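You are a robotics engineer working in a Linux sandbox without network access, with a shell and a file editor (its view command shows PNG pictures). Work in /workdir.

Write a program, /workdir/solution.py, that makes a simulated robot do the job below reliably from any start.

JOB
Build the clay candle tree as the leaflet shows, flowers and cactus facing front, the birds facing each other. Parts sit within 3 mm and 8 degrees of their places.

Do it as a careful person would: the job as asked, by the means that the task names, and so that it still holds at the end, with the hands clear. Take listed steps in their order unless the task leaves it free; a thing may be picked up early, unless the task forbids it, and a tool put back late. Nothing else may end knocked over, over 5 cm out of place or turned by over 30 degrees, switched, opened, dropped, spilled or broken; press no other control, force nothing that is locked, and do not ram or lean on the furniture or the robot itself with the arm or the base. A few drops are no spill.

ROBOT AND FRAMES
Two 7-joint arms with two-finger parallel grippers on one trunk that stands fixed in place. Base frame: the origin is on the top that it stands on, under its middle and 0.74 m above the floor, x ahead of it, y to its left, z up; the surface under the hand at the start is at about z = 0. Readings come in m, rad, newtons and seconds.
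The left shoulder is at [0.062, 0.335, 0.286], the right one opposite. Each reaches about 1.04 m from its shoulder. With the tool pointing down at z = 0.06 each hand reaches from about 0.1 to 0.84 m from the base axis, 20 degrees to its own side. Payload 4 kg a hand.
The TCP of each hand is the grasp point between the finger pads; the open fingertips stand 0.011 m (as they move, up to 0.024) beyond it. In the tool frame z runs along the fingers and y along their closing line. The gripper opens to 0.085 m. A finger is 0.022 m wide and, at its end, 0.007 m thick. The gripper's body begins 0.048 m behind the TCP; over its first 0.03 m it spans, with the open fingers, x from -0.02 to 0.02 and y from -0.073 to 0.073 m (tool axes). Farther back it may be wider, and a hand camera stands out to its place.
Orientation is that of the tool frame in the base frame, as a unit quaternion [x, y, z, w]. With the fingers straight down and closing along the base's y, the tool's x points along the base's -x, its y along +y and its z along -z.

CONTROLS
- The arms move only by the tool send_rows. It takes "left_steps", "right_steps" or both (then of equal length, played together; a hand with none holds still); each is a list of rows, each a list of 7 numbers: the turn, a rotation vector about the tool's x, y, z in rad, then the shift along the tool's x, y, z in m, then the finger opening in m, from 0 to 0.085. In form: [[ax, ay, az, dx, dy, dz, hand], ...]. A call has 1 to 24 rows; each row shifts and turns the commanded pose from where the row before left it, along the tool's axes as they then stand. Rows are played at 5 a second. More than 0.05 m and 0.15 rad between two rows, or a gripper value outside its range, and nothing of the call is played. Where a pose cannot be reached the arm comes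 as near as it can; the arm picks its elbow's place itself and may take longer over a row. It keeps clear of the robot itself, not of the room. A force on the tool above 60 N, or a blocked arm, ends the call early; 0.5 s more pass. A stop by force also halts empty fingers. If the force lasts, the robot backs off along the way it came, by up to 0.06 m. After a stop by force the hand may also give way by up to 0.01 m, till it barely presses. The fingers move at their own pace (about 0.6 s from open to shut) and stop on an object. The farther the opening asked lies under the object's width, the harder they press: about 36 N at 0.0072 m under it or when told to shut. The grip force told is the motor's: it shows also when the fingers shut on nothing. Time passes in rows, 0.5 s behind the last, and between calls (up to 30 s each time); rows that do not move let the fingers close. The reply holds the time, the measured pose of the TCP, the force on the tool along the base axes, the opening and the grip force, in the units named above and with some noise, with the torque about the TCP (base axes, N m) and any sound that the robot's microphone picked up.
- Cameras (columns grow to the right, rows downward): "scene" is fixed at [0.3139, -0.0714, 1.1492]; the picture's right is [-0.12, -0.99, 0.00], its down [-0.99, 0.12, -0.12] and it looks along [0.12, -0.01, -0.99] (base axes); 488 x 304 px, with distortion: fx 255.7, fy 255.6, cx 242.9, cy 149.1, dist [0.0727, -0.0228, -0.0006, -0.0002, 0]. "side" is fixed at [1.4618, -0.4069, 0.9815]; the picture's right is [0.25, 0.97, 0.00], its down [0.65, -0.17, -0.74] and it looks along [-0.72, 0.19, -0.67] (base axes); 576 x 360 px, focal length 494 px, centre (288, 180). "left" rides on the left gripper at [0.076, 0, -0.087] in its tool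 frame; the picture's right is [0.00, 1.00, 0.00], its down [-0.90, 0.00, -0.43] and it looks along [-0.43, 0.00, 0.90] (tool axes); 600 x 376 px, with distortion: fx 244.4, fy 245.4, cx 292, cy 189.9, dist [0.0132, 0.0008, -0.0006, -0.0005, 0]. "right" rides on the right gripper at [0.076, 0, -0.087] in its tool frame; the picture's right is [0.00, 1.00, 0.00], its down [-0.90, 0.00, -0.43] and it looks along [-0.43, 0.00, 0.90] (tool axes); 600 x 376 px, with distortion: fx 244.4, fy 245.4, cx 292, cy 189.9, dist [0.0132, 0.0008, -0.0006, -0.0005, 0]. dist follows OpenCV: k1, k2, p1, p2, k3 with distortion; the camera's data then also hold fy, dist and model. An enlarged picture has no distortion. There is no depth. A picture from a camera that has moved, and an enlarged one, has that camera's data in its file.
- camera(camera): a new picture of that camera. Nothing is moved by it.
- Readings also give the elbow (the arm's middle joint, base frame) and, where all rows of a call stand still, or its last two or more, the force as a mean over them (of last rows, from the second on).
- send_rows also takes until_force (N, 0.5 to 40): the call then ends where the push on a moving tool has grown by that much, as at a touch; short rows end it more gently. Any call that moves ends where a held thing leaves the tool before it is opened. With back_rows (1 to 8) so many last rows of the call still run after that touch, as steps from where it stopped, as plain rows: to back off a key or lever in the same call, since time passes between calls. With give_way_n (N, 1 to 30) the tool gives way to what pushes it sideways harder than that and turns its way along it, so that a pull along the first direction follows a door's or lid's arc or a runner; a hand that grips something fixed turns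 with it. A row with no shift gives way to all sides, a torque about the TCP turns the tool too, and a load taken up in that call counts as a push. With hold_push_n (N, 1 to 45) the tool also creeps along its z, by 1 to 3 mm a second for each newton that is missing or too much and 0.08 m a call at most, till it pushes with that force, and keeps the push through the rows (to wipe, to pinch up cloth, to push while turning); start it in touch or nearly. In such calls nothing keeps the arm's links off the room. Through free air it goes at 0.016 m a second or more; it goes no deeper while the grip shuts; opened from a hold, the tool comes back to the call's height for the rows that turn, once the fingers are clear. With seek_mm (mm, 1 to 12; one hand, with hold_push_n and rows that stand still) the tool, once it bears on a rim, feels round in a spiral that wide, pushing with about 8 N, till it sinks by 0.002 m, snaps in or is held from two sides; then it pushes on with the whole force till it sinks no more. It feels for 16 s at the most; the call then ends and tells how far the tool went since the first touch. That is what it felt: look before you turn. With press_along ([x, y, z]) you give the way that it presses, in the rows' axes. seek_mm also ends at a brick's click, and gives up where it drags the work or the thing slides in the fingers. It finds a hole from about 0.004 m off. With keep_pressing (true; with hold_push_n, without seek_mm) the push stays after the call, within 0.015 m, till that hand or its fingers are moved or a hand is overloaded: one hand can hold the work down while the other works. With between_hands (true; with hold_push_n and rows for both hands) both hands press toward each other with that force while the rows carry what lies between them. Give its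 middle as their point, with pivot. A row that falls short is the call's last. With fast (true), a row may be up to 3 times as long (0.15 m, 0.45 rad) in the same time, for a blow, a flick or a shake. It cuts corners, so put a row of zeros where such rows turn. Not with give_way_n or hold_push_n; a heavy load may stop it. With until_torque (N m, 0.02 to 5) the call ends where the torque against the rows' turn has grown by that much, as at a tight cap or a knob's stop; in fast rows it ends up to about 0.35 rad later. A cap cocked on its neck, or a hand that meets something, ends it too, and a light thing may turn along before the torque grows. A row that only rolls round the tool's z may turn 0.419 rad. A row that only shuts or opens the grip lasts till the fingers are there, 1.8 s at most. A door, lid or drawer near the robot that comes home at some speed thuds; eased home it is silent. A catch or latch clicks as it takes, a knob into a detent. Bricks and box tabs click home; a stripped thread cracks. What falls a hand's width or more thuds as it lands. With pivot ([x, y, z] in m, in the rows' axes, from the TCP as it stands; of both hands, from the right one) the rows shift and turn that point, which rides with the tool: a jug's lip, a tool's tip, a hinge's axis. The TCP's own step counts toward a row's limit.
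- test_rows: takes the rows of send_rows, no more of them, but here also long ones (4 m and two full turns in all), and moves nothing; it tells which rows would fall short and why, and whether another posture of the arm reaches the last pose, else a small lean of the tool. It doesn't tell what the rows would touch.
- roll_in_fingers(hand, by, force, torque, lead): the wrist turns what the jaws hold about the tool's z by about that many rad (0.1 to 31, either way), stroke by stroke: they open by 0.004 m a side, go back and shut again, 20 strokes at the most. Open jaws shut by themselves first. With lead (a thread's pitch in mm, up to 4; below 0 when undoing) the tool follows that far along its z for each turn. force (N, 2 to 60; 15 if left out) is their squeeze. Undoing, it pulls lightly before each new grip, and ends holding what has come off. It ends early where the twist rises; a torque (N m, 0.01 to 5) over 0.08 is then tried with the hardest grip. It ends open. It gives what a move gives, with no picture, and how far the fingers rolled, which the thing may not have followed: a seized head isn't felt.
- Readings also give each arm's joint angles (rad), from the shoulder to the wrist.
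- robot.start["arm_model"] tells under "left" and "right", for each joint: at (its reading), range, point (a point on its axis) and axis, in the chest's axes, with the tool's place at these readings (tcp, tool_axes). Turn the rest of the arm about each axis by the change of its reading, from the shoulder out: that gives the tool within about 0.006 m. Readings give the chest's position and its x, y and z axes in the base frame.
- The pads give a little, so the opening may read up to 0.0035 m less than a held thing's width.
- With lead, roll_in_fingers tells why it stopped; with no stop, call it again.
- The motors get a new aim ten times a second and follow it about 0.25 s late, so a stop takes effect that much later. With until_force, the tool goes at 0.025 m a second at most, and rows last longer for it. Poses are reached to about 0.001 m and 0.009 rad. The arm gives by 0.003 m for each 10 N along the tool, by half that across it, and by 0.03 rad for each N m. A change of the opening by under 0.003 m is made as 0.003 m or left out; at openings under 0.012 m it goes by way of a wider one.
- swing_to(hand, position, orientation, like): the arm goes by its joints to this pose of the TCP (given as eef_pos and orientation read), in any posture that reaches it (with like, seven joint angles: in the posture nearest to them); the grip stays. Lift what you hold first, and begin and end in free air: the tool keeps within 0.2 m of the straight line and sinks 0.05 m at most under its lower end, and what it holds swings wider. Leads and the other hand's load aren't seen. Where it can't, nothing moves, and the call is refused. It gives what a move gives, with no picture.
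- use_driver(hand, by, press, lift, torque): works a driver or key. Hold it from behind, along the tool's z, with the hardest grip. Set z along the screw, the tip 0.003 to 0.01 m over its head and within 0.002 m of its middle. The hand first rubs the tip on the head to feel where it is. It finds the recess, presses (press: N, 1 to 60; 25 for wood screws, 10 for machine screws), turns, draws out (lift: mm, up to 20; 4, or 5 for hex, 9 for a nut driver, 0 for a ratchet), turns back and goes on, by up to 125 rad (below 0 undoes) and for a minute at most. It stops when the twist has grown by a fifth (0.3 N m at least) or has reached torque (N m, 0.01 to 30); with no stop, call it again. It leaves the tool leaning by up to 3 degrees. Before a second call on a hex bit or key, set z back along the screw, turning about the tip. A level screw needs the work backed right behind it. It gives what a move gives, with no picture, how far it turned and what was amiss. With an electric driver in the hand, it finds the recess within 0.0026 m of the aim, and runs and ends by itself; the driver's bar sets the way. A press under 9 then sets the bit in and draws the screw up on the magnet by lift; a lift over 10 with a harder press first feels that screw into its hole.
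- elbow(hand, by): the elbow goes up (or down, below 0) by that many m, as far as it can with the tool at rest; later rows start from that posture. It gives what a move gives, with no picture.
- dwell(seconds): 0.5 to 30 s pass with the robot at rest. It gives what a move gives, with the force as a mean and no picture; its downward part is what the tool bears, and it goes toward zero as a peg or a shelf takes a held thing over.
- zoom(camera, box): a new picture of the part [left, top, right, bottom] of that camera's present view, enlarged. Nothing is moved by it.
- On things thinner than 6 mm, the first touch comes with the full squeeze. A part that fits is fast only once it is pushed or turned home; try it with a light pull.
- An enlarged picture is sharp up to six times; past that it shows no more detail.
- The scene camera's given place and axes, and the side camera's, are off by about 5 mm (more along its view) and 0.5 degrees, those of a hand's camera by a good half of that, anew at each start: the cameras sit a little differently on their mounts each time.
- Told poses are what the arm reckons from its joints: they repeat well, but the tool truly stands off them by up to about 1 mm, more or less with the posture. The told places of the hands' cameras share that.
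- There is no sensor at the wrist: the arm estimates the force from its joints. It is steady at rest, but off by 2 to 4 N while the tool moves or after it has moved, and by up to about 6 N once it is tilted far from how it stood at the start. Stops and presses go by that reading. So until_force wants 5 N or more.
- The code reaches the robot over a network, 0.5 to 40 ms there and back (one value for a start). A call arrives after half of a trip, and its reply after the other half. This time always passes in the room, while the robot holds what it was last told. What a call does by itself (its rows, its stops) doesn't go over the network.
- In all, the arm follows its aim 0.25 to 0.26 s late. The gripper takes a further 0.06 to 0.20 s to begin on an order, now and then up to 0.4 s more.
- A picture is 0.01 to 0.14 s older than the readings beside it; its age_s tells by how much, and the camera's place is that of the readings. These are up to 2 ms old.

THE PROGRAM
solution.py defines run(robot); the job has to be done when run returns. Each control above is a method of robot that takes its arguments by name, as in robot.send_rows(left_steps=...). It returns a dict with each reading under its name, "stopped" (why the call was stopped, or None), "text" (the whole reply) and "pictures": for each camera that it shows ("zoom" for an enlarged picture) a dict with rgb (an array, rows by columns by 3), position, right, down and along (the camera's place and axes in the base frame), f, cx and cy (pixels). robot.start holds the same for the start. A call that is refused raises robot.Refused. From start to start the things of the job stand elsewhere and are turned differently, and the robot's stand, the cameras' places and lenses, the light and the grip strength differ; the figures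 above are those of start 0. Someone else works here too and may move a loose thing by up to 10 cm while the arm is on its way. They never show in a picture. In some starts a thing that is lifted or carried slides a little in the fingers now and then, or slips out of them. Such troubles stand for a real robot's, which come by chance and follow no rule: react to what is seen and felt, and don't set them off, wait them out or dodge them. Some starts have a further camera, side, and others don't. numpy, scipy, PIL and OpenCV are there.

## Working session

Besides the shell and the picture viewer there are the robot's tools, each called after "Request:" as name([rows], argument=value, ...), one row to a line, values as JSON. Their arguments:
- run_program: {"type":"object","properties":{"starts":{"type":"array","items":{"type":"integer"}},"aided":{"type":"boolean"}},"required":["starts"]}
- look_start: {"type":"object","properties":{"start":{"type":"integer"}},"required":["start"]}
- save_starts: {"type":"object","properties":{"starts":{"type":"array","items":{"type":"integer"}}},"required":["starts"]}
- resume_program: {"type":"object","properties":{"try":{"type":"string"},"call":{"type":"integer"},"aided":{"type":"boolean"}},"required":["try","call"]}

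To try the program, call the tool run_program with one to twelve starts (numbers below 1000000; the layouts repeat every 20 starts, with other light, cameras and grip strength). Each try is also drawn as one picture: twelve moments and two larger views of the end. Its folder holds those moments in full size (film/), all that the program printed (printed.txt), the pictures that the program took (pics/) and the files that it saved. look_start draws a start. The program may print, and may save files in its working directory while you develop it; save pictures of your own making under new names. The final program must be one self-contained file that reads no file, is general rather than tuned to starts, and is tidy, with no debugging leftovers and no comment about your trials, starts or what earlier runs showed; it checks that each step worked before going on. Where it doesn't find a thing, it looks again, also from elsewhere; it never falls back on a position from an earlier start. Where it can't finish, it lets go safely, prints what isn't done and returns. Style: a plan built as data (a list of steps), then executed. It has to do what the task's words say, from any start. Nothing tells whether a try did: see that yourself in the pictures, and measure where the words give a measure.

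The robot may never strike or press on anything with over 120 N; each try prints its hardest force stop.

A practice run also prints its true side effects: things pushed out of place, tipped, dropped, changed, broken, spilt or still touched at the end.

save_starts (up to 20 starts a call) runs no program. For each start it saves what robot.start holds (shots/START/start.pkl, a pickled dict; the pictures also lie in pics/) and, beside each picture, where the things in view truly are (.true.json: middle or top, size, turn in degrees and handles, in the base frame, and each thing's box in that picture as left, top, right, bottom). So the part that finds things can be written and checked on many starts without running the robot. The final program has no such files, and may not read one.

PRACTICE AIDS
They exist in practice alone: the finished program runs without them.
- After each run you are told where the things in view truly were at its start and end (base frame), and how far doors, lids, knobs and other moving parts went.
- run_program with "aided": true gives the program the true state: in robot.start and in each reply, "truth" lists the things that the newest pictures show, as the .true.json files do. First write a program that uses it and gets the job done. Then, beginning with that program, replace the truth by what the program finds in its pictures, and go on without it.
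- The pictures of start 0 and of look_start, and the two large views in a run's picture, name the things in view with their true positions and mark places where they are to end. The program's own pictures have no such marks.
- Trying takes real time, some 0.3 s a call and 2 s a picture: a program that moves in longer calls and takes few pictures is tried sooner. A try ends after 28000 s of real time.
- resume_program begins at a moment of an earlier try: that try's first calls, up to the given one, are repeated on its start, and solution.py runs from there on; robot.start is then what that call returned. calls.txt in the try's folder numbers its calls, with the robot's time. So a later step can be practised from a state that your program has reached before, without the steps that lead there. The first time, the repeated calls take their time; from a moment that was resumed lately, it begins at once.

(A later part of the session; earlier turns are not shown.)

```bash
cd /workdir; cat src/00_head.py src/10_solids.py src/20_kit.py
```

```text
"""Builds the clay candle tree of the leaflet with two arms, guided by the hand cameras.

The parts are modelled as unions of simple solids. They are found by colour, measured by
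fitting their outlines to enlarged pictures, and moved along paths that are checked against
everything known to stand on the table. Lengths are in metres, unless they say mm.
"""
import copy
import functools
import itertools
from collections import Counter, namedtuple

import cv2
import numpy as np
from scipy.spatial import cKDTree
from scipy.spatial.transform import Rotation

MM = 1e-3
DEG = np.pi / 180
UP = np.array([0.0, 0.0, 1.0])


# ---------------------------------------------------------------- poses (4 x 4 matrices)

def pose(position=(0, 0, 0), turn=(0, 0, 0)):
    """A pose from a position and a rotation vector or matrix."""
    result = np.eye(4)
    turn = np.asarray(turn, float)
    result[:3, :3] = turn if turn.ndim == 2 else cv2.Rodrigues(turn)[0]
    result[:3, 3] = position
    return result


def yawed(angle):
    return pose(turn=(0, 0, angle))


def inverse(frame):
    return pose(-frame[:3, :3].T @ frame[:3, 3], frame[:3, :3].T)


def apply(frame, points):
    return np.asarray(points) @ frame[:3, :3].T + frame[:3, 3]


def shifted(frame, shift):
    return pose(shift) @ frame


def raised(frame, height):
    return shifted(frame, UP * height)


def turn_vector(matrix):
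    return Rotation.from_matrix(matrix[..., :3, :3]).as_rotvec()


def gap_between(one, other):
    """Distance and angle between two poses."""
    change = inverse(one) @ other
    return np.linalg.norm(change[:3, 3]), np.linalg.norm(turn_vector(change))


def blend(one, other, share):
    turn = turn_vector(inverse(one) @ other) * share
    return shifted(one @ pose(turn=turn), (other[:3, 3] - one[:3, 3]) * share)


def yaw_of(frame):
    return np.arctan2(frame[1, 0], frame[0, 0])


def flattened(frame):
    return pose(frame[:3, 3] * (1, 1, 0), UP * yaw_of(frame))


def lean_of(frame):
    return np.arccos(np.clip(frame[2, 2], -1, 1))


def unit(vectors):
    return vectors / (np.linalg.norm(vectors, axis=-1, keepdims=True) + 1e-12)


def frame_about(axis):
    """A rotation matrix whose third column is the given direction."""
    axis = unit(np.asarray(axis, float))
    side = unit(np.cross([0, 1, 0] if abs(axis[1]) < 0.9 else [1, 0, 0], axis))
    return np.stack([side, np.cross(axis, side), axis], 1)


def wrap(angle, period=2 * np.pi):
    return (angle + period / 2) % period - period / 2


def grid(*axes):
    return np.stack(np.meshgrid(*axes, indexing="ij"), -1).reshape(-1, len(axes))


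# ---------------------------------------------------------------- solids (given in mm)

BLUE, GREEN, YELLOW, ORANGE, RED, PINK, WHITE, BLACK, SHADE, LIGHT, UNKNOWN = range(11)
Solid = namedtuple("Solid", "form colour centre axes taper")
CUBE = grid([-1, 1], [-1, 1], [-1, 1])


def ball(colour, centre, radii, slope=0):
    """An ellipsoid whose x axis rises by slope degrees."""
    axes = pose(turn=(0, -slope * DEG, 0))[:3, :3] * radii
    return [Solid("ball", colour, np.array(centre) * MM, axes * MM, 0)]


def box(colour, centre, halves, slope=0):
    return [ball(colour, centre, halves, slope)[0]._replace(form="box")]


def cone(colour, start, end, radius, end_radius):
    half = np.subtract(end, start) / 2
    mean = (radius + end_radius) / 2
    axes = frame_about(half) * (mean, mean, np.linalg.norm(half))
    return [Solid("cone", colour, (start + half) * MM, axes * MM, end_radius / mean - 1)]


def lathe(colour, profile, at=(0, 0, 0)):
    """A turned shape from (height, radius) pairs."""
    return [solid for (z0, r0), (z1, r1) in zip(profile, profile[1:]) if z1 > z0
            for solid in cone(colour, at + UP * z0, at + UP * z1, r0, r1)]


def turned(solids, frame):
    return [s._replace(centre=apply(frame, s.centre), axes=frame[:3, :3] @ s.axes) for s in solids]


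def both_ways(solids):
    """The solids together with their copy turned half round."""
    return solids + turned(solids, yawed(np.pi))


def first_hit(solid, origin, x, y, z):
    """Where rays (x, y, z) from origin, all in the solid's unit frame, enter it; else inf."""
    ox, oy, oz = origin
    if solid.form == "box":
        planes = [((-1 - o) / d, (1 - o) / d) for o, d in zip(origin, (x, y, z))]
        near = np.max([np.minimum(*pair) for pair in planes], 0)
        return np.where(near < np.min([np.maximum(*pair) for pair in planes], 0), near, np.inf)
    if solid.form == "ball":
        a, b = x * x + y * y + z * z, ox * x + oy * y + oz * z
        entry = (-b - np.sqrt(b * b - a * (origin @ origin - 1))) / a
        return np.where(entry > 0, entry, np.inf)
    radius, growth = 1 + solid.taper * oz, solid.taper * z
    a, b = x * x + y * y - growth * growth, ox * x + oy * y - radius * growth
    wall = (-b - np.sqrt(b * b - a * (ox * ox + oy * oy - radius * radius))) / a
    wall = np.where(np.abs(oz + wall * z) <= 1, wall, np.inf)
    cap = (np.sign(oz) - oz) / z
    on_cap = np.hypot(ox + cap * x, oy + cap * y) <= 1 + solid.taper * np.sign(oz)
    return np.minimum(wall, np.where(on_cap, cap, np.inf))


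def surface_points(solids, spacing):
    """Points all over the solids' surfaces, about spacing apart."""
    clouds = []
    for solid in solids:
        reach = np.linalg.norm(solid.axes, axis=0) * (1 + abs(solid.taper))
        points = grid(*[np.linspace(-1, 1, int(3 * r / spacing) + 2) for r in reach])
        points = points[np.abs(points).max(1) > 0.999]
        if solid.form == "ball":
            points = unit(points)
        elif solid.form == "cone":
            flat = points[:, :2]
            size = np.abs(flat).max(1) * (1 + solid.taper * points[:, 2])
            points[:, :2] = unit(flat) * size[:, None]
        clouds.append(points @ solid.axes.T + solid.centre)
    cloud = np.concatenate(clouds)
    return cloud[np.unique(np.round(cloud / spacing), axis=0, return_index=True)[1]]



# ---------------------------------------------------------------- the kit (mm)

PIN_HEIGHT, HUB_HEIGHT, TALL_BEAD_HEIGHT, SHORT_BEAD_HEIGHT = 13, 26, 42, 22
DISC_TOP, TRUNK_TOP, STACK_TOP, ROD_TOP = 23, 76, 192, 205
CUP_TOP, CUP_FLOOR = 36, 22
FRONT_PIN, SIDE_PIN = (0, -61, DISC_TOP), (43.1, -43.1, DISC_TOP)
INNER_SEAT, MIDDLE_SEAT, OUTER_SEAT, BIRD_SEAT = (56, 0, 21), (102, 0, 27), (152, 0, 44), (74, 0, 36)


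def left(place):
    return (-place[0], *place[1:])


def pin(at):
    return lathe(BLACK, [(0, 2.5), (9.6, 2.5), (PIN_HEIGHT, 1.2)], at)


def collar(colour):
    return lathe(colour, [(0, 9), (0.6, 9.85), (13, 9.85), (17.2, 9.2)])


def hub(colour, height):
    body = lathe(colour, [(0, 15), (3.2, 18.8), (height - 3.2, 18.8), (height, 15)])
    return body + box(SHADE, (0, 0, height / 2), (4.35, 4.35, height / 2 + 0.02))


def hole_corners(height):
    return [corner for half in (3.2, 3.7, 4.1) for corner in grid([-half, half], [-half, half], [height])]


def foot():
    return (lathe(BLUE, [(0, 78.5), (3, 82.7), (12.6, 84.1), (DISC_TOP, 79.6)])
            + lathe(WHITE, [(DISC_TOP, 34), (36.5, 23), (60, 18), (TRUNK_TOP, 21)])
            + box(BLACK, (0, 0, 131), (4, 4, 56.5)) + box(BLACK, (0, 0, 189.5), (3.1, 3.1, 2.3))
            + pin((0, 0, STACK_TOP)) + pin(FRONT_PIN) + pin(SIDE_PIN) + pin(left(SIDE_PIN)))


def bough(*seats):
    branch, joint = [], (12, 0, 10)
    for x, _, top in seats:
        knee = (x, 0, top - 13)
        branch += cone(WHITE, joint, knee, 8.5, 8.5) + ball(WHITE, knee, 8.5)
        branch += lathe(GREEN, [(-5, 10.8), (-0.5, 10.9), (0, 10.4)], (x, 0, top)) + pin((x, 0, top))
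        joint = knee
    return hub(WHITE, HUB_HEIGHT) + both_ways(branch)


def flower(colour):
    petal, head = ball(colour, (11.6, 0, 0), (6.2, 3.9, 4.6)), ball(WHITE, (0, 0, 0), (6.8, 6.1, 6.8))
    for angle in np.arange(22.5, 360, 45):
        head += turned(petal, pose(turn=(0, angle * DEG, 0)))
    return collar(GREEN) + turned(head, pose(UP * 32 * MM))


def cactus():
    branch = ball(GREEN, (11, 0, 48), (10.3, 3.8, 7.3), 60) + ball(PINK, (16.7, 0, 58.3), 3.2)
    return collar(ORANGE) + ball(GREEN, (0, 0, 30), (11.7, 4.8, 15.8)) + both_ways(branch)


def pineapple():
    return (collar(GREEN) + ball(ORANGE, (0, 0, 29.2), (12.4, 12.4, 14.1))
            + lathe(GREEN, [(40, 3.1), (50, 7.8), (53.7, 2.5)]))


def bird():
    wings = [ball(WHITE, (-2, y, 26), (10.4, 2.3, 5.4), -9.5)[0] for y in (-8.6, 8.6)]
    return (collar(ORANGE) + ball(BLUE, (0, 0, 25), (17.6, 9.3, 9.5), 12) + wings
            + ball(BLUE, (13, 0, 37.9), 7.2) + cone(YELLOW, (20, 0, 38), (26.3, 0, 38), 2.5, 0.2)
            + ball(PINK, (-20, 0, 32), (11.7, 7, 2.8), -41))


def cup():
    return (lathe(YELLOW, [(0, 9), (0.6, 9.85), (14, 9.85), (20, 20.9), (23, 21)])
            + lathe(YELLOW, [(21, 13.5), (CUP_TOP, 14.4)])
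            + lathe(SHADE, [(CUP_TOP - 1, 10.2), (CUP_TOP + 0.02, 10.7)]))


def candle():
    return (lathe(RED, [(0, 7.2), (3, 8.75), (56, 8.85), (59.8, 4.2)])
            + lathe(WHITE, [(59.8, 0.6), (65, 0.6)]))


# The pads close on `width` and reach down to `low`, along one of `directions` (degrees).
Grip = namedtuple("Grip", "low width directions")
ALL_ROUND, ACROSS, LENGTHWISE = range(0, 360, 15), (90, 270), (0, 180)
NEARLY_ACROSS = (75, 90, 105, 255, 270, 285)
ROUGHLY_ACROSS = NEARLY_ACROSS + (60, 120, 240, 300)


def tipped(points, heading, lean):
    """The pose of a part that lies on the table, fallen by `lean` toward `heading` (degrees)."""
    turn = pose(turn=(0, lean * DEG, 0)) @ yawed(-heading * DEG)
    return raised(turn, -apply(turn, points)[:, 2].min())


class Kind:
    """A sort of part, which looks the same in `symmetry` turns (0: in all).

    It is spotted by patches of `colour` at `marks`; where its outline is round, dark `keys` show
    its turn. It is built in with the first of its `grips`; a second gets it out of a tight spot.
    It can fall over in the ways of `falls`, and is then taken at its `waist` (height, width).
    """

    def __init__(self, name, solids, symmetry, colour, marks, grips=(), waist=None, falls=(), keys=()):
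        self.name, self.solids, self.symmetry, self.colour = name, solids, symmetry, colour
        self.marks, self.keys = np.array(marks) * MM, np.array(keys) * MM
        self.grips, self.waist = grips, waist
        self.points = surface_points(solids, 2.5 * MM)
        self.height, self.has_front = self.points[:, 2].max(), symmetry in (1, 2)
        self.falls = [tipped(self.points, *fall) for fall in falls]

    def nearest_alike(self, frame, wanted):
        """Of the poses that cannot be told from `frame`, the one nearest to `wanted`."""
        turn = yaw_of(inverse(frame) @ wanted)
        return frame @ yawed(turn - (wrap(turn, 2 * np.pi / self.symmetry) if self.symmetry else 0))


def bough_kind(name, seats, falls):
    return Kind(name, bough(*seats), 2, GREEN, [*map(left, seats), *seats],
                [Grip(5, 38, ROUGHLY_ACROSS)], (33, 37), falls)


def bead_kind(name, colour, height, low):
    return Kind(name, hub(colour, height), 4, colour, [(0, 0, height / 2)],
                [Grip(low, 38, ALL_ROUND)], (height / 2, 38), [(90, 90)], hole_corners(height))


def flower_kind(name, colour):
    return Kind(name, flower(colour), 2, colour, [(0, 0, 34)],
                [Grip(2.5, 20, NEARLY_ACROSS), Grip(18, 34, LENGTHWISE)], (3, 20), [(90, 101)])


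FOOT = Kind("foot", foot(), 1, BLUE, [(0, 0, 18)],
            keys=[at + UP * z for at in (FRONT_PIN, SIDE_PIN, left(SIDE_PIN)) for z in (2, 6, 10)])
LONG_BOUGH = bough_kind("long bough", [INNER_SEAT, MIDDLE_SEAT, OUTER_SEAT], [(90, 90), (90, 102)])
SHORT_BOUGH = bough_kind("short bough", [BIRD_SEAT], [(90, 90), (90, 106), (90, 122)])
TALL_BEAD = bead_kind("tall bead", PINK, TALL_BEAD_HEIGHT, 18)
SHORT_BEAD = bead_kind("short bead", GREEN, SHORT_BEAD_HEIGHT, 3)
YELLOW_FLOWER = flower_kind("yellow flower", YELLOW)
PINK_FLOWER = flower_kind("pink flower", PINK)
CACTUS = Kind("cactus", cactus(), 2, GREEN, [(0, 0, 40)],
              [Grip(2.5, 20, NEARLY_ACROSS), Grip(37, 39, LENGTHWISE)], (8, 20), [(90, 98)])
PINEAPPLE = Kind("pineapple", pineapple(), 0, ORANGE, [(0, 0, 29)],
                 [Grip(16, 25, ALL_ROUND)], (28, 25), [(90, 85)])
BIRD = Kind("bird", bird(), 1, BLUE, [(5, 0, 29)],
            [Grip(2.5, 20, ACROSS), Grip(24, 55, LENGTHWISE)], (2, 20), [(86, 88), (274, 88)])
CUP = Kind("cup", cup(), 0, YELLOW, [(0, 0, 24)],
           [Grip(25, 28, ALL_ROUND)], (21.5, 42), [(90, 60), (90, 117), (90, 180)])
CANDLE = Kind("candle", candle(), 0, RED, [(0, 0, 30)],
              [Grip(28, 18, ALL_ROUND)], (32, 18), [(90, 90)])
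BOUGHS = (LONG_BOUGH, SHORT_BOUGH)


# ---------------------------------------------------------------- the plan

# A part of `kind` goes on the earlier part `base`, at `place` (mm) and `turn` (degrees) in that
# part's frame, sliding down by `depth` (mm). The foot's front is its -y.
Step = namedtuple("Step", "name kind base place turn depth")


def on_pin(name, kind, base, place, turn=0):
    return Step(name, kind, base, place, turn, PIN_HEIGHT)


def on_rod(name, kind, height):
    return Step(name, kind, "foot", (0, 0, height), 0, ROD_TOP - height)


def in_cup(name, base):
    return Step(name, CANDLE, base, (0, 0, CUP_FLOOR), 0, CUP_TOP - CUP_FLOOR)


PLAN = [
    on_pin("cactus", CACTUS, "foot", FRONT_PIN),
    on_pin("left pineapple", PINEAPPLE, "foot", left(SIDE_PIN)),
    on_pin("right pineapple", PINEAPPLE, "foot", SIDE_PIN),
    on_rod("long bough", LONG_BOUGH, TRUNK_TOP),
    on_pin("left yellow flower", YELLOW_FLOWER, "long bough", left(INNER_SEAT)),
    on_pin("right yellow flower", YELLOW_FLOWER, "long bough", INNER_SEAT),
    on_pin("left pink flower", PINK_FLOWER, "long bough", left(MIDDLE_SEAT)),
    on_pin("right pink flower", PINK_FLOWER, "long bough", MIDDLE_SEAT),
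    on_rod("tall bead", TALL_BEAD, TRUNK_TOP + HUB_HEIGHT),
    on_rod("short bough", SHORT_BOUGH, TRUNK_TOP + HUB_HEIGHT + TALL_BEAD_HEIGHT),
    on_rod("short bead", SHORT_BEAD, STACK_TOP - SHORT_BEAD_HEIGHT),
    on_pin("left bird", BIRD, "short bough", left(BIRD_SEAT)),
    on_pin("right bird", BIRD, "short bough", BIRD_SEAT, 180),
    on_rod("top cup", CUP, STACK_TOP),
    on_pin("left cup", CUP, "long bough", left(OUTER_SEAT)),
    on_pin("right cup", CUP, "long bough", OUTER_SEAT),
    in_cup("top candle", "top cup"),
    in_cup("left candle", "left cup"),
    in_cup("right candle", "right cup"),
]
KIT = Counter([FOOT] + [step.kind for step in PLAN])


# ---------------------------------------------------------------- the robot and the fixtures (mm)

def fingertip(opening):
    """How far the fingertips stand beyond the TCP; they swing on links 57.5 mm long."""
    return np.sqrt(57.5 ** 2 - (opening / 2 - 5.7) ** 2) - 33


def pad_corners(opening):
    return grid([-11, 11], [-opening / 2, opening / 2], [fingertip(opening)]) * MM


def pads(opening, colour):
    return both_ways(box(colour, (0, opening / 2 + 3.75, fingertip(opening) - 18.75), (11, 3.75, 18.75)))


def hand_solids(opening):
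    """The gripper and its camera in the tool frame, beginning with the two pads."""
    inside, tip = opening / 2, fingertip(opening)
    finger = (box(UNKNOWN, (0, inside + 10, tip - 26), (8, 4, 19.5))
              + box(UNKNOWN, (0, inside + 10, tip - 46), (19, 8, 8))
              + box(UNKNOWN, (0, inside + 19, tip - 51), (14, 13, 7)))
    for x in (-13, 0, 13):
        knuckle = (x * 0.5, 59 + opening / 17, -69 - opening / 4.3)
        finger += (cone(UNKNOWN, (x, inside + 7, tip - 46), (x, 13, -78), 6, 6)
                   + cone(UNKNOWN, (x * 0.5, inside + 26, tip - 51), knuckle, 7, 7)
                   + ball(UNKNOWN, knuckle, 7) + cone(UNKNOWN, knuckle, (0, 30, -85), 7, 7))
    return (pads(opening, UNKNOWN) + both_ways(finger) + box(UNKNOWN, (0, 0, -76), (18, 41, 28))
            + lathe(UNKNOWN, [(-250, 42), (-140, 40), (-98, 38)])
            + box(UNKNOWN, (-42, 0, -103), (14, 20, 21)) + box(UNKNOWN, (81, 0, -99), (19, 16, 18))
            + box(UNKNOWN, (55, 0, -114), (22, 14, 10)) + box(UNKNOWN, (50, 0, -155), (26, 46, 16)))


@functools.cache
def hand_points(opening, spacing):
    return surface_points(hand_solids(opening), spacing * MM)


OPENING_PLAY, LEAST_WIDTH, LOOSE_HEIGHT = 13, 8 * MM, 68 * MM
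MAST = (lathe(UNKNOWN, [(0, 53), (35, 53), (45, 46), (90, 36)]) + box(UNKNOWN, (-23, 0, 96), (96, 27, 9))
        + lathe(UNKNOWN, [(85, 36), (120, 30)], (-85, 0, 0))
        + cone(UNKNOWN, (-2, 0, 100), (-165, 0, 720), 22, 25) + ball(UNKNOWN, (-140, 0, 810), 110))
TABLE_SIZE = np.array([1295, 725]) * MM
LEAFLET_SIZE, LEAFLET_SLOPE = np.array([420, 297]), 55 * DEG
LEAFLET_FACE = pose(turn=(LEAFLET_SLOPE, 0, 0))
LEAFLET = (turned(box(UNKNOWN, (0, 148, -3), (218, 158, 10)), LEAFLET_FACE)
           + box(UNKNOWN, (0, 180, 90), (200, 45, 90)))
```

```bash
cd /workdir; cat src/30_view.py src/40_measure.py
```

```text
# ---------------------------------------------------------------- pictures

class View:
    """A pinhole picture; frame holds the camera's right, down and along axes and its place.

    `grey` is how the table top comes out in it, and `robot` the robot's solids at the time.
    """

    def __init__(self, frame, focal, centre, size, rgb=None, grey=None, robot=()):
        self.frame, self.focal, self.centre = frame, focal, np.array(centre, float)
        self.size, self.rgb, self.grey, self.robot = np.array(size), rgb, grey, list(robot)

    @property
    def eye(self):
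        return self.frame[:3, 3]

    @classmethod
    def of(cls, picture, grey=None, robot=()):
        rgb, focal = np.ascontiguousarray(picture["rgb"]), picture["f"]
        centre = picture["cx"], picture["cy"]
        if picture.get("dist") is not None:
            lens = np.array([[focal, 0, centre[0]], [0, picture.get("fy", focal), centre[1]], UP])
            ideal = np.array([[focal, 0, centre[0]], [0, focal, centre[1]], UP])
            rgb = cv2.undistort(rgb, lens, np.array(picture["dist"], float), None, ideal)
        return cls(told_frame(picture), focal, centre, rgb.shape[1::-1], rgb.astype(np.float32), grey, robot)

    def local(self, points):
        return (points - self.eye) @ self.frame[:3, :3]

    def project(self, points):
        local = self.local(points)
        return local[..., :2] / np.maximum(local[..., 2:], 1e-3) * self.focal + self.centre

    def rays(self, pixels):
        """Directions through pixels, scaled to unit depth."""
        flat = (pixels - self.centre) / self.focal
        return flat @ self.frame[:3, :2].T + self.frame[:3, 2]

    def on_level(self, pixels, height):
        rays = self.rays(pixels)
        return self.eye + rays * (height - self.eye[2]) / np.minimum(rays[..., 2:], -1e-3)

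    def shows(self, pixels, margin=0):
        return ((pixels > margin) & (pixels < self.size - margin)).all(-1)

    def sample(self, pixels, image=None):
        """Colours, or the values of another image, at a two-dimensional array of pixels."""
        return cv2.remap(self.rgb if image is None else image, (pixels - 0.5).astype(np.float32), None,
                         cv2.INTER_LINEAR, borderMode=cv2.BORDER_REPLICATE)

    def look_up(self, image, points):
        """The values of an image of this view's size where it shows the points."""
        x, y = np.moveaxis(np.clip(self.project(points), 0, self.size - 1).astype(int), -1, 0)
        return image[y, x]

    def blank(self):
        """The picture's border, and what is left empty once its distortion is taken out."""
        empty = np.pad(~self.rgb.any(2), 1, constant_values=True).astype(np.uint8)
        return cv2.dilate(empty, np.ones((5, 5)))[1:-1, 1:-1] > 0

    def moved(self, mount):
        return View(self.frame @ mount, self.focal, self.centre, self.size, self.rgb, self.grey, self.robot)

    def window(self, points, pixels, whole=False):
        """A slightly rolled virtual view of about so many pixels around the points.

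        It is cut to the picture unless `whole` is asked for, and None if they are out of sight.
        """
        seen = self.project(points)
        low, high = np.maximum(seen.min(0) - 3, 0), np.minimum(seen.max(0) + 3, self.size)
        if (high - low < 4).any() or (whole and self.local(points)[:, 2].min() < 0.02):
            return None
        if whole:
            low, high = seen.min(0) - 3, seen.max(0) + 3
        roll = yawed(0.2)
        corners = (grid(*zip(low, high)) - self.centre) @ roll[:2, :2]
        scale = min(1.5, np.sqrt(pixels / np.prod(np.ptp(corners, axis=0))))
        size = np.ceil(np.ptp(corners, axis=0) * scale).astype(int)
        return View(self.frame @ roll, self.focal * scale, -corners.min(0) * scale, size)


def told_frame(picture):
    axes = np.stack([picture["right"], picture["down"], picture["along"]], 1)
    return pose(picture["position"], Rotation.from_matrix(axes).as_matrix())


def pixel_grid(view):
    return np.dstack(np.meshgrid(*map(np.arange, view.size))) + 0.5


def corners_of(solids):
    _, _, centres, axes, tapers = map(np.array, zip(*solids))
    cubes = CUBE * (1 + np.abs(tapers)[:, None, None] * (1, 1, 0))
    return (centres[:, None] + cubes @ axes.transpose(0, 2, 1)).reshape(-1, 3)


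def render(view, solids):
    """The depth and the number of the nearest solid (or -1) at each pixel."""
    width, height = view.size
    depth, which = np.full((height, width), np.inf), np.full((height, width), -1)
    xs, ys = ((np.arange(n) + 0.5 - c) / view.focal for n, c in zip(view.size, view.centre))
    corners = corners_of(solids).reshape(-1, 8, 3)
    pixels, ahead = view.project(corners), view.local(corners)[..., 2].max(1) > 0
    lows = np.clip(pixels.min(1), 0, view.size).astype(int)
    highs = np.clip(pixels.max(1) + 1, 0, view.size).astype(int)
    for number in np.flatnonzero((highs > lows).all(1) & ahead):
        solid, (x0, y0), (x1, y1) = solids[number], lows[number], highs[number]
        shrink = np.linalg.inv(solid.axes)
        rays = [a * xs[x0:x1] + (b * ys[y0:y1, None] + c)
                for a, b, c in shrink @ view.frame[:3, :3]]
        with np.errstate(invalid="ignore", divide="ignore"):
            hit = first_hit(solid, shrink @ (view.eye - solid.centre), *rays)
        patch = np.s_[y0:y1, x0:x1]
        nearer = (hit > 0) & (hit < depth[patch])
        depth[patch][nearer], which[patch][nearer] = hit[nearer], number
    return depth, which


def covered(view, solids, above=-np.inf):
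    """The pixels that the solids cover or nearly cover, where they are higher than `above`."""
    small = View(view.frame, view.focal / 2, view.centre / 2, view.size // 2)
    depth, which = render(small, solids)
    heights = small.eye[2] + small.rays(pixel_grid(small))[..., 2] * np.minimum(depth, 9)
    size = 2 * int(0.012 * small.focal + 1) + 1
    mask = cv2.dilate(((which >= 0) & (heights > above)).astype(np.uint8), np.ones((size, size)))
    return cv2.resize(mask, tuple(view.size), interpolation=cv2.INTER_NEAREST) > 0


Outline = namedtuple("Outline", "points normals inner outer solid length")


def outline(view, solids, others=(), pixels=50000):
    """The visible colour edges of the solids, with the colours on their two sides."""
    window = view.window(corners_of(solids), pixels)
    if window is None:
        return None
    every = list(solids) + list(others) + view.robot
    depth, which = render(window, every)
    colours = np.array([solid.colour for solid in every] + [UNKNOWN])[which]
    own = (which >= 0) & (which < len(solids))
    regions = np.where(own, colours, np.where(colours == UNKNOWN, UNKNOWN, colours + 16))
    padded = np.pad(regions, 1, mode="edge"), np.pad(depth, 1, mode="edge")
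    found = []
    for dx, dy in ((1, 0), (-1, 0), (0, 1), (0, -1)):
        region, beyond = (np.roll(a, (-dy, -dx), (0, 1))[1:-1, 1:-1] for a in padded)
        mirrored = (region == UNKNOWN) & (beyond < depth + 0.04)  # the pads reflect what they hold
        rows, columns = np.nonzero(own & (region % 16 != colours) & (depth < beyond) & ~mirrored)
        found.append(np.stack([columns + 0.5 + dx / 2, rows + 0.5 + dy / 2, columns, rows,
                               region[rows, columns] % 16], 1))
    found = np.concatenate(found)
    columns, rows, outer = found[:, 2:].astype(int).T
    inner, normals = colours[rows, columns], np.zeros((len(found), 2))
    for colour in np.unique(inner):
        soft = cv2.GaussianBlur((regions == colour).astype(np.float32), (0, 0), 1.3)
        mine = inner == colour
        normals[mine] = -np.stack([g[rows[mine], columns[mine]] for g in np.gradient(soft)[::-1]], 1)
    points = window.eye + window.rays(found[:, :2]) * depth[rows, columns, None]
    keep = (np.linalg.norm(normals, axis=1) > 0.12) & view.shows(view.project(points), 4)
    keep &= ~((inner == WHITE) & (outer == UNKNOWN))
    if keep.sum() < 8:
        return None
    length = keep.sum() * view.focal / window.focal
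    keep = np.flatnonzero(keep)[::keep.sum() // 700 + 1]
    normals = unit(normals[keep]) @ window.frame[:3, :2].T @ view.frame[:3, :2]
    return Outline(points[keep], normals, inner[keep], outer[keep], which[rows, columns][keep], length)


HUES = {BLUE: (222, 22), GREEN: (138, 36), YELLOW: (46, 13), ORANGE: (17, 11), RED: (0, 10),
        PINK: (328, 18)}


def ramp(values, low, high):
    return np.clip((values - low) / (high - low), 0, 1)


def colour_shares(rgb, grey, shadows=False):
    """How much each pixel looks like each colour; grey is how the table top comes out.

    With `shadows`, the hues count in dark places too, and what is all but black may be any colour.
    """
    hue, strength, value = np.moveaxis(cv2.cvtColor((rgb / grey).astype(np.float32),
                                                    cv2.COLOR_RGB2HSV), -1, 0)
    vivid = ramp(strength, 0.22, 0.42) * ramp(value * strength, 0.05, 0.12)
    shares = np.zeros(hue.shape + (UNKNOWN + 1,), np.float32)
    tinted = ramp(strength, 0.15, 0.35) * ramp(value * strength, 0.02, 0.05) if shadows else vivid
    for colour, (middle, width) in HUES.items():
        shares[..., colour] = tinted * ramp(np.abs(wrap(hue - middle, 360)), width + 5, width - 3)
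    if shadows:
        shares[..., :WHITE] = np.maximum(shares[..., :WHITE], 0.7 * ramp(value, 0.25, 0.12)[..., None])
    shares[..., BLACK] = (1 - vivid) * ramp(value, 0.7, 0.4)
    shares[..., WHITE] = (1 - vivid) * ramp(value, 0.4, 0.7)
    shares[..., SHADE] = np.clip(1 - value / 1.5, 0, 1)
    shares[..., LIGHT] = (1 - vivid) * ramp(value, 0.95, 1.2)
    return shares


def find_edges(view, edges, pixels, reach, band):
    """How far along its normal each expected edge lies in the picture, and how plain it is.

    An edge is a sharp change with the right colours in bands on its two sides (all in pixels).
    """
    steps = np.arange(-2 * (reach + band) - 2, 2 * (reach + band) + 3) / 2
    rgb = view.sample(pixels[:, None] + steps[:, None] * edges.normals[:, None])
    rows = np.arange(len(pixels))
    beside_black = (edges.inner == BLACK) | (edges.outer == BLACK)
    shares = np.where(beside_black[:, None, None], colour_shares(rgb, view.grey),
                      colour_shares(rgb, view.grey, shadows=True))
    inside = shares[rows, :, edges.inner] - shares[rows, :, edges.outer]
    brightness = np.log(rgb.sum(2) + 30)
    inside = np.where((edges.inner == SHADE)[:, None], -2 * brightness, inside)
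    inside = np.where((edges.outer == SHADE)[:, None], 2 * brightness, inside)
    fall = np.float32([[1] * 2 * band + [0] + [-1] * 2 * band]) / (2 * band)
    contrast = np.clip(cv2.filter2D(inside.astype(np.float32), -1, fall), 0, 1)
    tone = np.sqrt(rgb / view.grey)
    sharpness = np.linalg.norm(np.roll(tone, 2, 1) - np.roll(tone, -2, 1), axis=2)
    nearness = (np.abs(steps) <= reach) * (1 - 0.35 * (steps / reach) ** 2)
    best = (contrast * sharpness / (sharpness + 0.3) * nearness).argmax(1)
    change = np.linalg.norm(np.roll(rgb, 1, 1) - np.roll(rgb, -1, 1), axis=2)
    around = np.clip(best[:, None] + np.arange(-4, 5), 1, len(steps) - 2)
    change = change[rows[:, None], around]
    peak = np.maximum(change - 0.6 * change.max(1, keepdims=True), 0) + 1e-6
    plain = ramp(contrast[rows, best], 0.1, 0.45) * ramp(sharpness[rows, best], 0.04, 0.14)
    return (peak * steps[around]).sum(1) / peak.sum(1), plain


# ---------------------------------------------------------------- measuring

def freedom(frame, shifts, turns):
    """Rows of (shift, turn) in the base frame: likely errors (mm, degrees) along frame's axes."""
    rows = np.diag(np.r_[np.multiply(shifts, MM), np.multiply(turns, DEG)])
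    return (rows @ np.kron(np.eye(2), frame[:3, :3].T))[rows.any(1)]


def nudged(frame, twist):
    return pose(frame[:3, 3] + twist[:3], pose(turn=twist[3:])[:3, :3] @ frame[:3, :3])


FIXED = np.zeros((0, 6))
SLIDE_COST = 0.015
Fit = namedtuple("Fit", "pose agreement mount mount_free")


def refine(views, solids, guess, free, others=(), reaches=(4, 2, 1), mount_free=FIXED):
    """Moves a part from `guess` till its outline lies on the edges in the views.

    `free` says how the part may be off, and `mount_free` how the camera may be. Edges are
    sought within each of `reaches` (mm) in turn. The result tells what share of the outline
    agrees with the pictures, and how the camera may still be off.
    """
    count = len(free)
    state = np.zeros(count + len(mount_free) + 1)

    def standing():
        mount = nudged(np.eye(4), state[count:-1] @ mount_free)
        return nudged(guess, state[:count] @ free), mount

    for reach in reaches:
        frame, mount = standing()
        drawn = [(view, outline(view.moved(mount), turned(solids, frame), others)) for view in views]
        drawn = [(view, edges, apply(inverse(frame), edges.points)) for view, edges in drawn if edges]
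        for _ in range(3):
            frame, mount = standing()
            normal, pull, agreeing = np.eye(len(state)), -state, np.full(2, (0, 1e-9))
            for view, edges, points in drawn:
                view, points = view.moved(mount), apply(frame, points)
                local = view.local(points)
                scale = view.focal / np.median(local[:, 2]) * MM
                span = max(2, int(reach * scale))
                offset, plain = find_edges(view, edges, view.project(points), span, int(2.5 + 0.4 * scale))
                slope = np.c_[edges.normals, -(edges.normals * local[:, :2]).sum(1) / local[:, 2]]
                slope *= view.focal / local[:, 2:]
                in_base = slope @ view.frame[:3, :3].T
                by_part = np.c_[in_base, np.cross(points - frame[:3, 3], in_base)] @ free.T
                by_mount = -np.c_[slope, np.cross(local, slope)] @ mount_free.T
                noise = np.hypot(0.5, 0.15 * scale)
                rows = np.c_[by_part, by_mount, np.full(len(points), noise)]
                offset = offset - state[-1] * noise
                weight = plain / (1 + (offset / (span / 3 + 0.3)) ** 2)
                weight *= min(edges.length / 15, 50) / len(points) / noise ** 2
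                normal += (rows * weight[:, None]).T @ rows
                pull += rows.T @ (weight * offset)
                close = (plain > 0.3) & (np.abs(offset) < np.hypot(1, 0.5 * scale))
                agreeing += np.multiply(edges.length, (close.mean(), 1))
            state += np.linalg.solve(normal, pull)
    frame, mount = standing()
    doubt = np.linalg.cholesky(np.linalg.inv(normal)[count:-1, count:-1])
    return Fit(frame, agreeing[0] / agreeing[1], mount, doubt.T @ mount_free)


Match = namedtuple("Match", "score visible pose")


def likeness(view, shares, kind, frame, reach):
    """How well a part covers its colours in the picture, once slid by up to `reach` to suit.

    The UNKNOWN share marks the pixels that tell nothing.
    """
    solids = turned(kind.solids, frame)
    window = view.window(corners_of(solids), 900 + len(kind.points) // 2, whole=True)
    if window is None:
        return Match(0, 0, frame)
    colours = np.array([solid.colour for solid in solids] + [UNKNOWN])[render(window, solids)[1]]
    vivid, body = colours < WHITE, colours != UNKNOWN
    around = (cv2.dilate(body.astype(np.uint8), np.ones((7, 7))) > 0) & ~body
    if not vivid.any():
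        return Match(0, 0, frame)
    slides = grid(*[np.linspace(-reach, reach, 9)] * 2, [0])
    middle = apply(frame, kind.marks.mean(0))
    moves = view.project(middle + slides) - view.project(middle)

    def shares_at(mask, channel):
        pixels = view.project(window.eye + window.rays(np.argwhere(mask)[:, ::-1] + 0.5))
        x, y = np.clip(pixels + moves[:, None], 0, view.size - 1).astype(int).transpose(2, 0, 1)
        return shares[y, x, channel].sum(1)

    expected = vivid.sum() - shares_at(vivid, UNKNOWN)
    agreeing = shares_at(vivid, colours[vivid])
    spilt = sum(shares_at(around, colour) for colour in np.unique(colours[vivid]))
    scores = agreeing / (np.maximum(expected, 0.6 * vivid.sum()) + spilt)
    white = colours == WHITE
    if white.sum() > vivid.sum():
        intruding = shares_at(white, kind.colour) / vivid.sum()
        light = shares_at(white, LIGHT) / (white.sum() - shares_at(white, UNKNOWN) + 1)
        scores = scores * ramp(light, 0, 0.4) + 0.1 - 0.5 * intruding
    best = (scores - 0.2 * np.linalg.norm(slides, axis=1)).argmax()
    return Match(scores[best], expected[len(slides) // 2] / vivid.sum(), shifted(frame, slides[best]))


def patches(view, shares, colour):
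    """The middle pixels of the patches of a colour that are large enough to be part of a part."""
    _, _, sizes, middles = cv2.connectedComponentsWithStats((shares[..., colour] > 0.4).astype(np.uint8))
    middles = middles[1:] + 0.5
    depth = view.local(view.on_level(middles, 0.02))[:, 2]
    return middles[sizes[1:, cv2.CC_STAT_AREA] * (depth / view.focal) ** 2 > (6 * MM) ** 2]


def guesses(view, middles, kind, rest):
    """Poses of a part resting like `rest` that would put its marks on these patches."""
    marks = apply(rest, kind.marks)
    spots = np.array([view.on_level(middles, mark[2]) for mark in marks])

    def frame_for(turn, mark, spot):
        return shifted(yawed(turn) @ rest, spot - apply(yawed(turn), mark))

    if len(marks) == 1:
        count = 16 if kind is BIRD or 0.1 < lean_of(rest) < 3 else 8 if kind.symmetry == 2 else 1
        return [frame_for(turn * np.pi / 8, marks[0], spot) for spot in spots[0] for turn in range(count)]
    frames = []
    for one, other in itertools.combinations(range(len(marks)), 2):
        span = (marks[other] - marks[one]) @ (1, 1j, 0)
        spans = (spots[other] - spots[one][:, None]) @ (1, 1j, 0)
        for first, second in np.argwhere(np.abs(np.abs(spans) - abs(span)) < 0.01) if abs(span) > 0.14 else []:
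            frames.append(frame_for(np.angle(spans[first, second] / span), (marks[one] + marks[other]) / 2,
                                    (spots[one, first] + spots[other, second]) / 2))
    misses = [np.linalg.norm(spots - apply(frame, marks)[:, None], axis=2).min(1) for frame in frames]
    return [frames[number] for number in np.argsort([np.minimum(miss, 0.015).sum() for miss in misses])[:12]]


def keyed_turn(views, kind, frame):
    """Turns a part whose outline is round till its dark keys lie on dark spots of the views."""
    frames = [frame @ yawed(turn) for turn in np.arange(-np.pi, np.pi, 2 * DEG) / kind.symmetry]
    keys = np.array([apply(candidate, kind.keys) for candidate in frames])
    return frames[sum(view.sample(view.project(keys)).sum((1, 2)) for view in views).argmin()]


def grain_of(view, blur):
    """The direction of the edges in a picture, as doubled angles; of length 1 where they are plain."""
    tone = cv2.GaussianBlur(np.sqrt(view.rgb / view.grey).astype(np.float32), (0, 0), blur)
    down, right = np.gradient(tone * blur, axis=(0, 1))
    xx, yy, xy = ((a * b).sum(2) for a, b in ((right, right), (down, down), (right, down)))
    return np.dstack([xx - yy, 2 * xy]) / (xx + yy + 0.015 ** 2)[..., None]


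def slide_between(before, now, solids, centre, free):
    """How a part has moved before a hand's camera: the twist about `centre` that carries its
    edges in one view onto those in the other, and how alike they then are.

    The solids stand as in `before`, and `free` says how they may move.
    """
    now = View(before.frame, now.focal, now.centre, now.size, now.rgb, now.grey)
    depth, which = render(before, solids + before.robot)
    own = (which >= 0) & (which < len(solids))
    scale = before.focal / np.median(depth[own]) * MM
    rim = np.ones((int(scale) + 3,) * 2)
    depth = cv2.erode(np.where(own, depth, 9), rim)
    usable = (depth < 9) & ~before.blank() & (cv2.dilate(np.uint8(which >= len(solids)), rim) == 0)
    chance, best = np.random.default_rng(0), np.zeros((1, len(free)))
    middle, spread = best[0], 1.5 * np.eye(len(free))
    for blur in (0.8, 0.5, 0.3, 0.15):
        old, new = (grain_of(view, max(blur * scale, 1)) for view in (before, now))
        rows, columns = np.nonzero(usable & (np.linalg.norm(old, axis=2) > 0.6))
        rows, columns = (numbers[::len(rows) // 700 + 1] for numbers in (rows, columns))
        if len(rows) < 20:
            return np.zeros(6), 0
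        points = before.eye + before.rays(np.c_[columns, rows] + 0.5) * depth[rows, columns, None]
        for _ in range(4):
            states = np.r_[best[:3], 0 * best[:1], chance.multivariate_normal(middle, spread, 300)]
            twists = (states @ free)[:, None]
            moved = points + twists[..., :3] + np.cross(twists[..., 3:], points - centre)
            likeness = ((now.sample(now.project(moved), new) * old[rows, columns]).sum((1, 2))
                        / (old[rows, columns] ** 2).sum())
            order = np.argsort(SLIDE_COST * np.abs(states).sum(1) - likeness)[:25]
            best = states[order]
            middle, spread = best[:8].mean(0), 1.3 * np.cov(best.T) + 1e-3 * np.eye(len(free))
    return best[0] @ free, likeness[order[0]]
```

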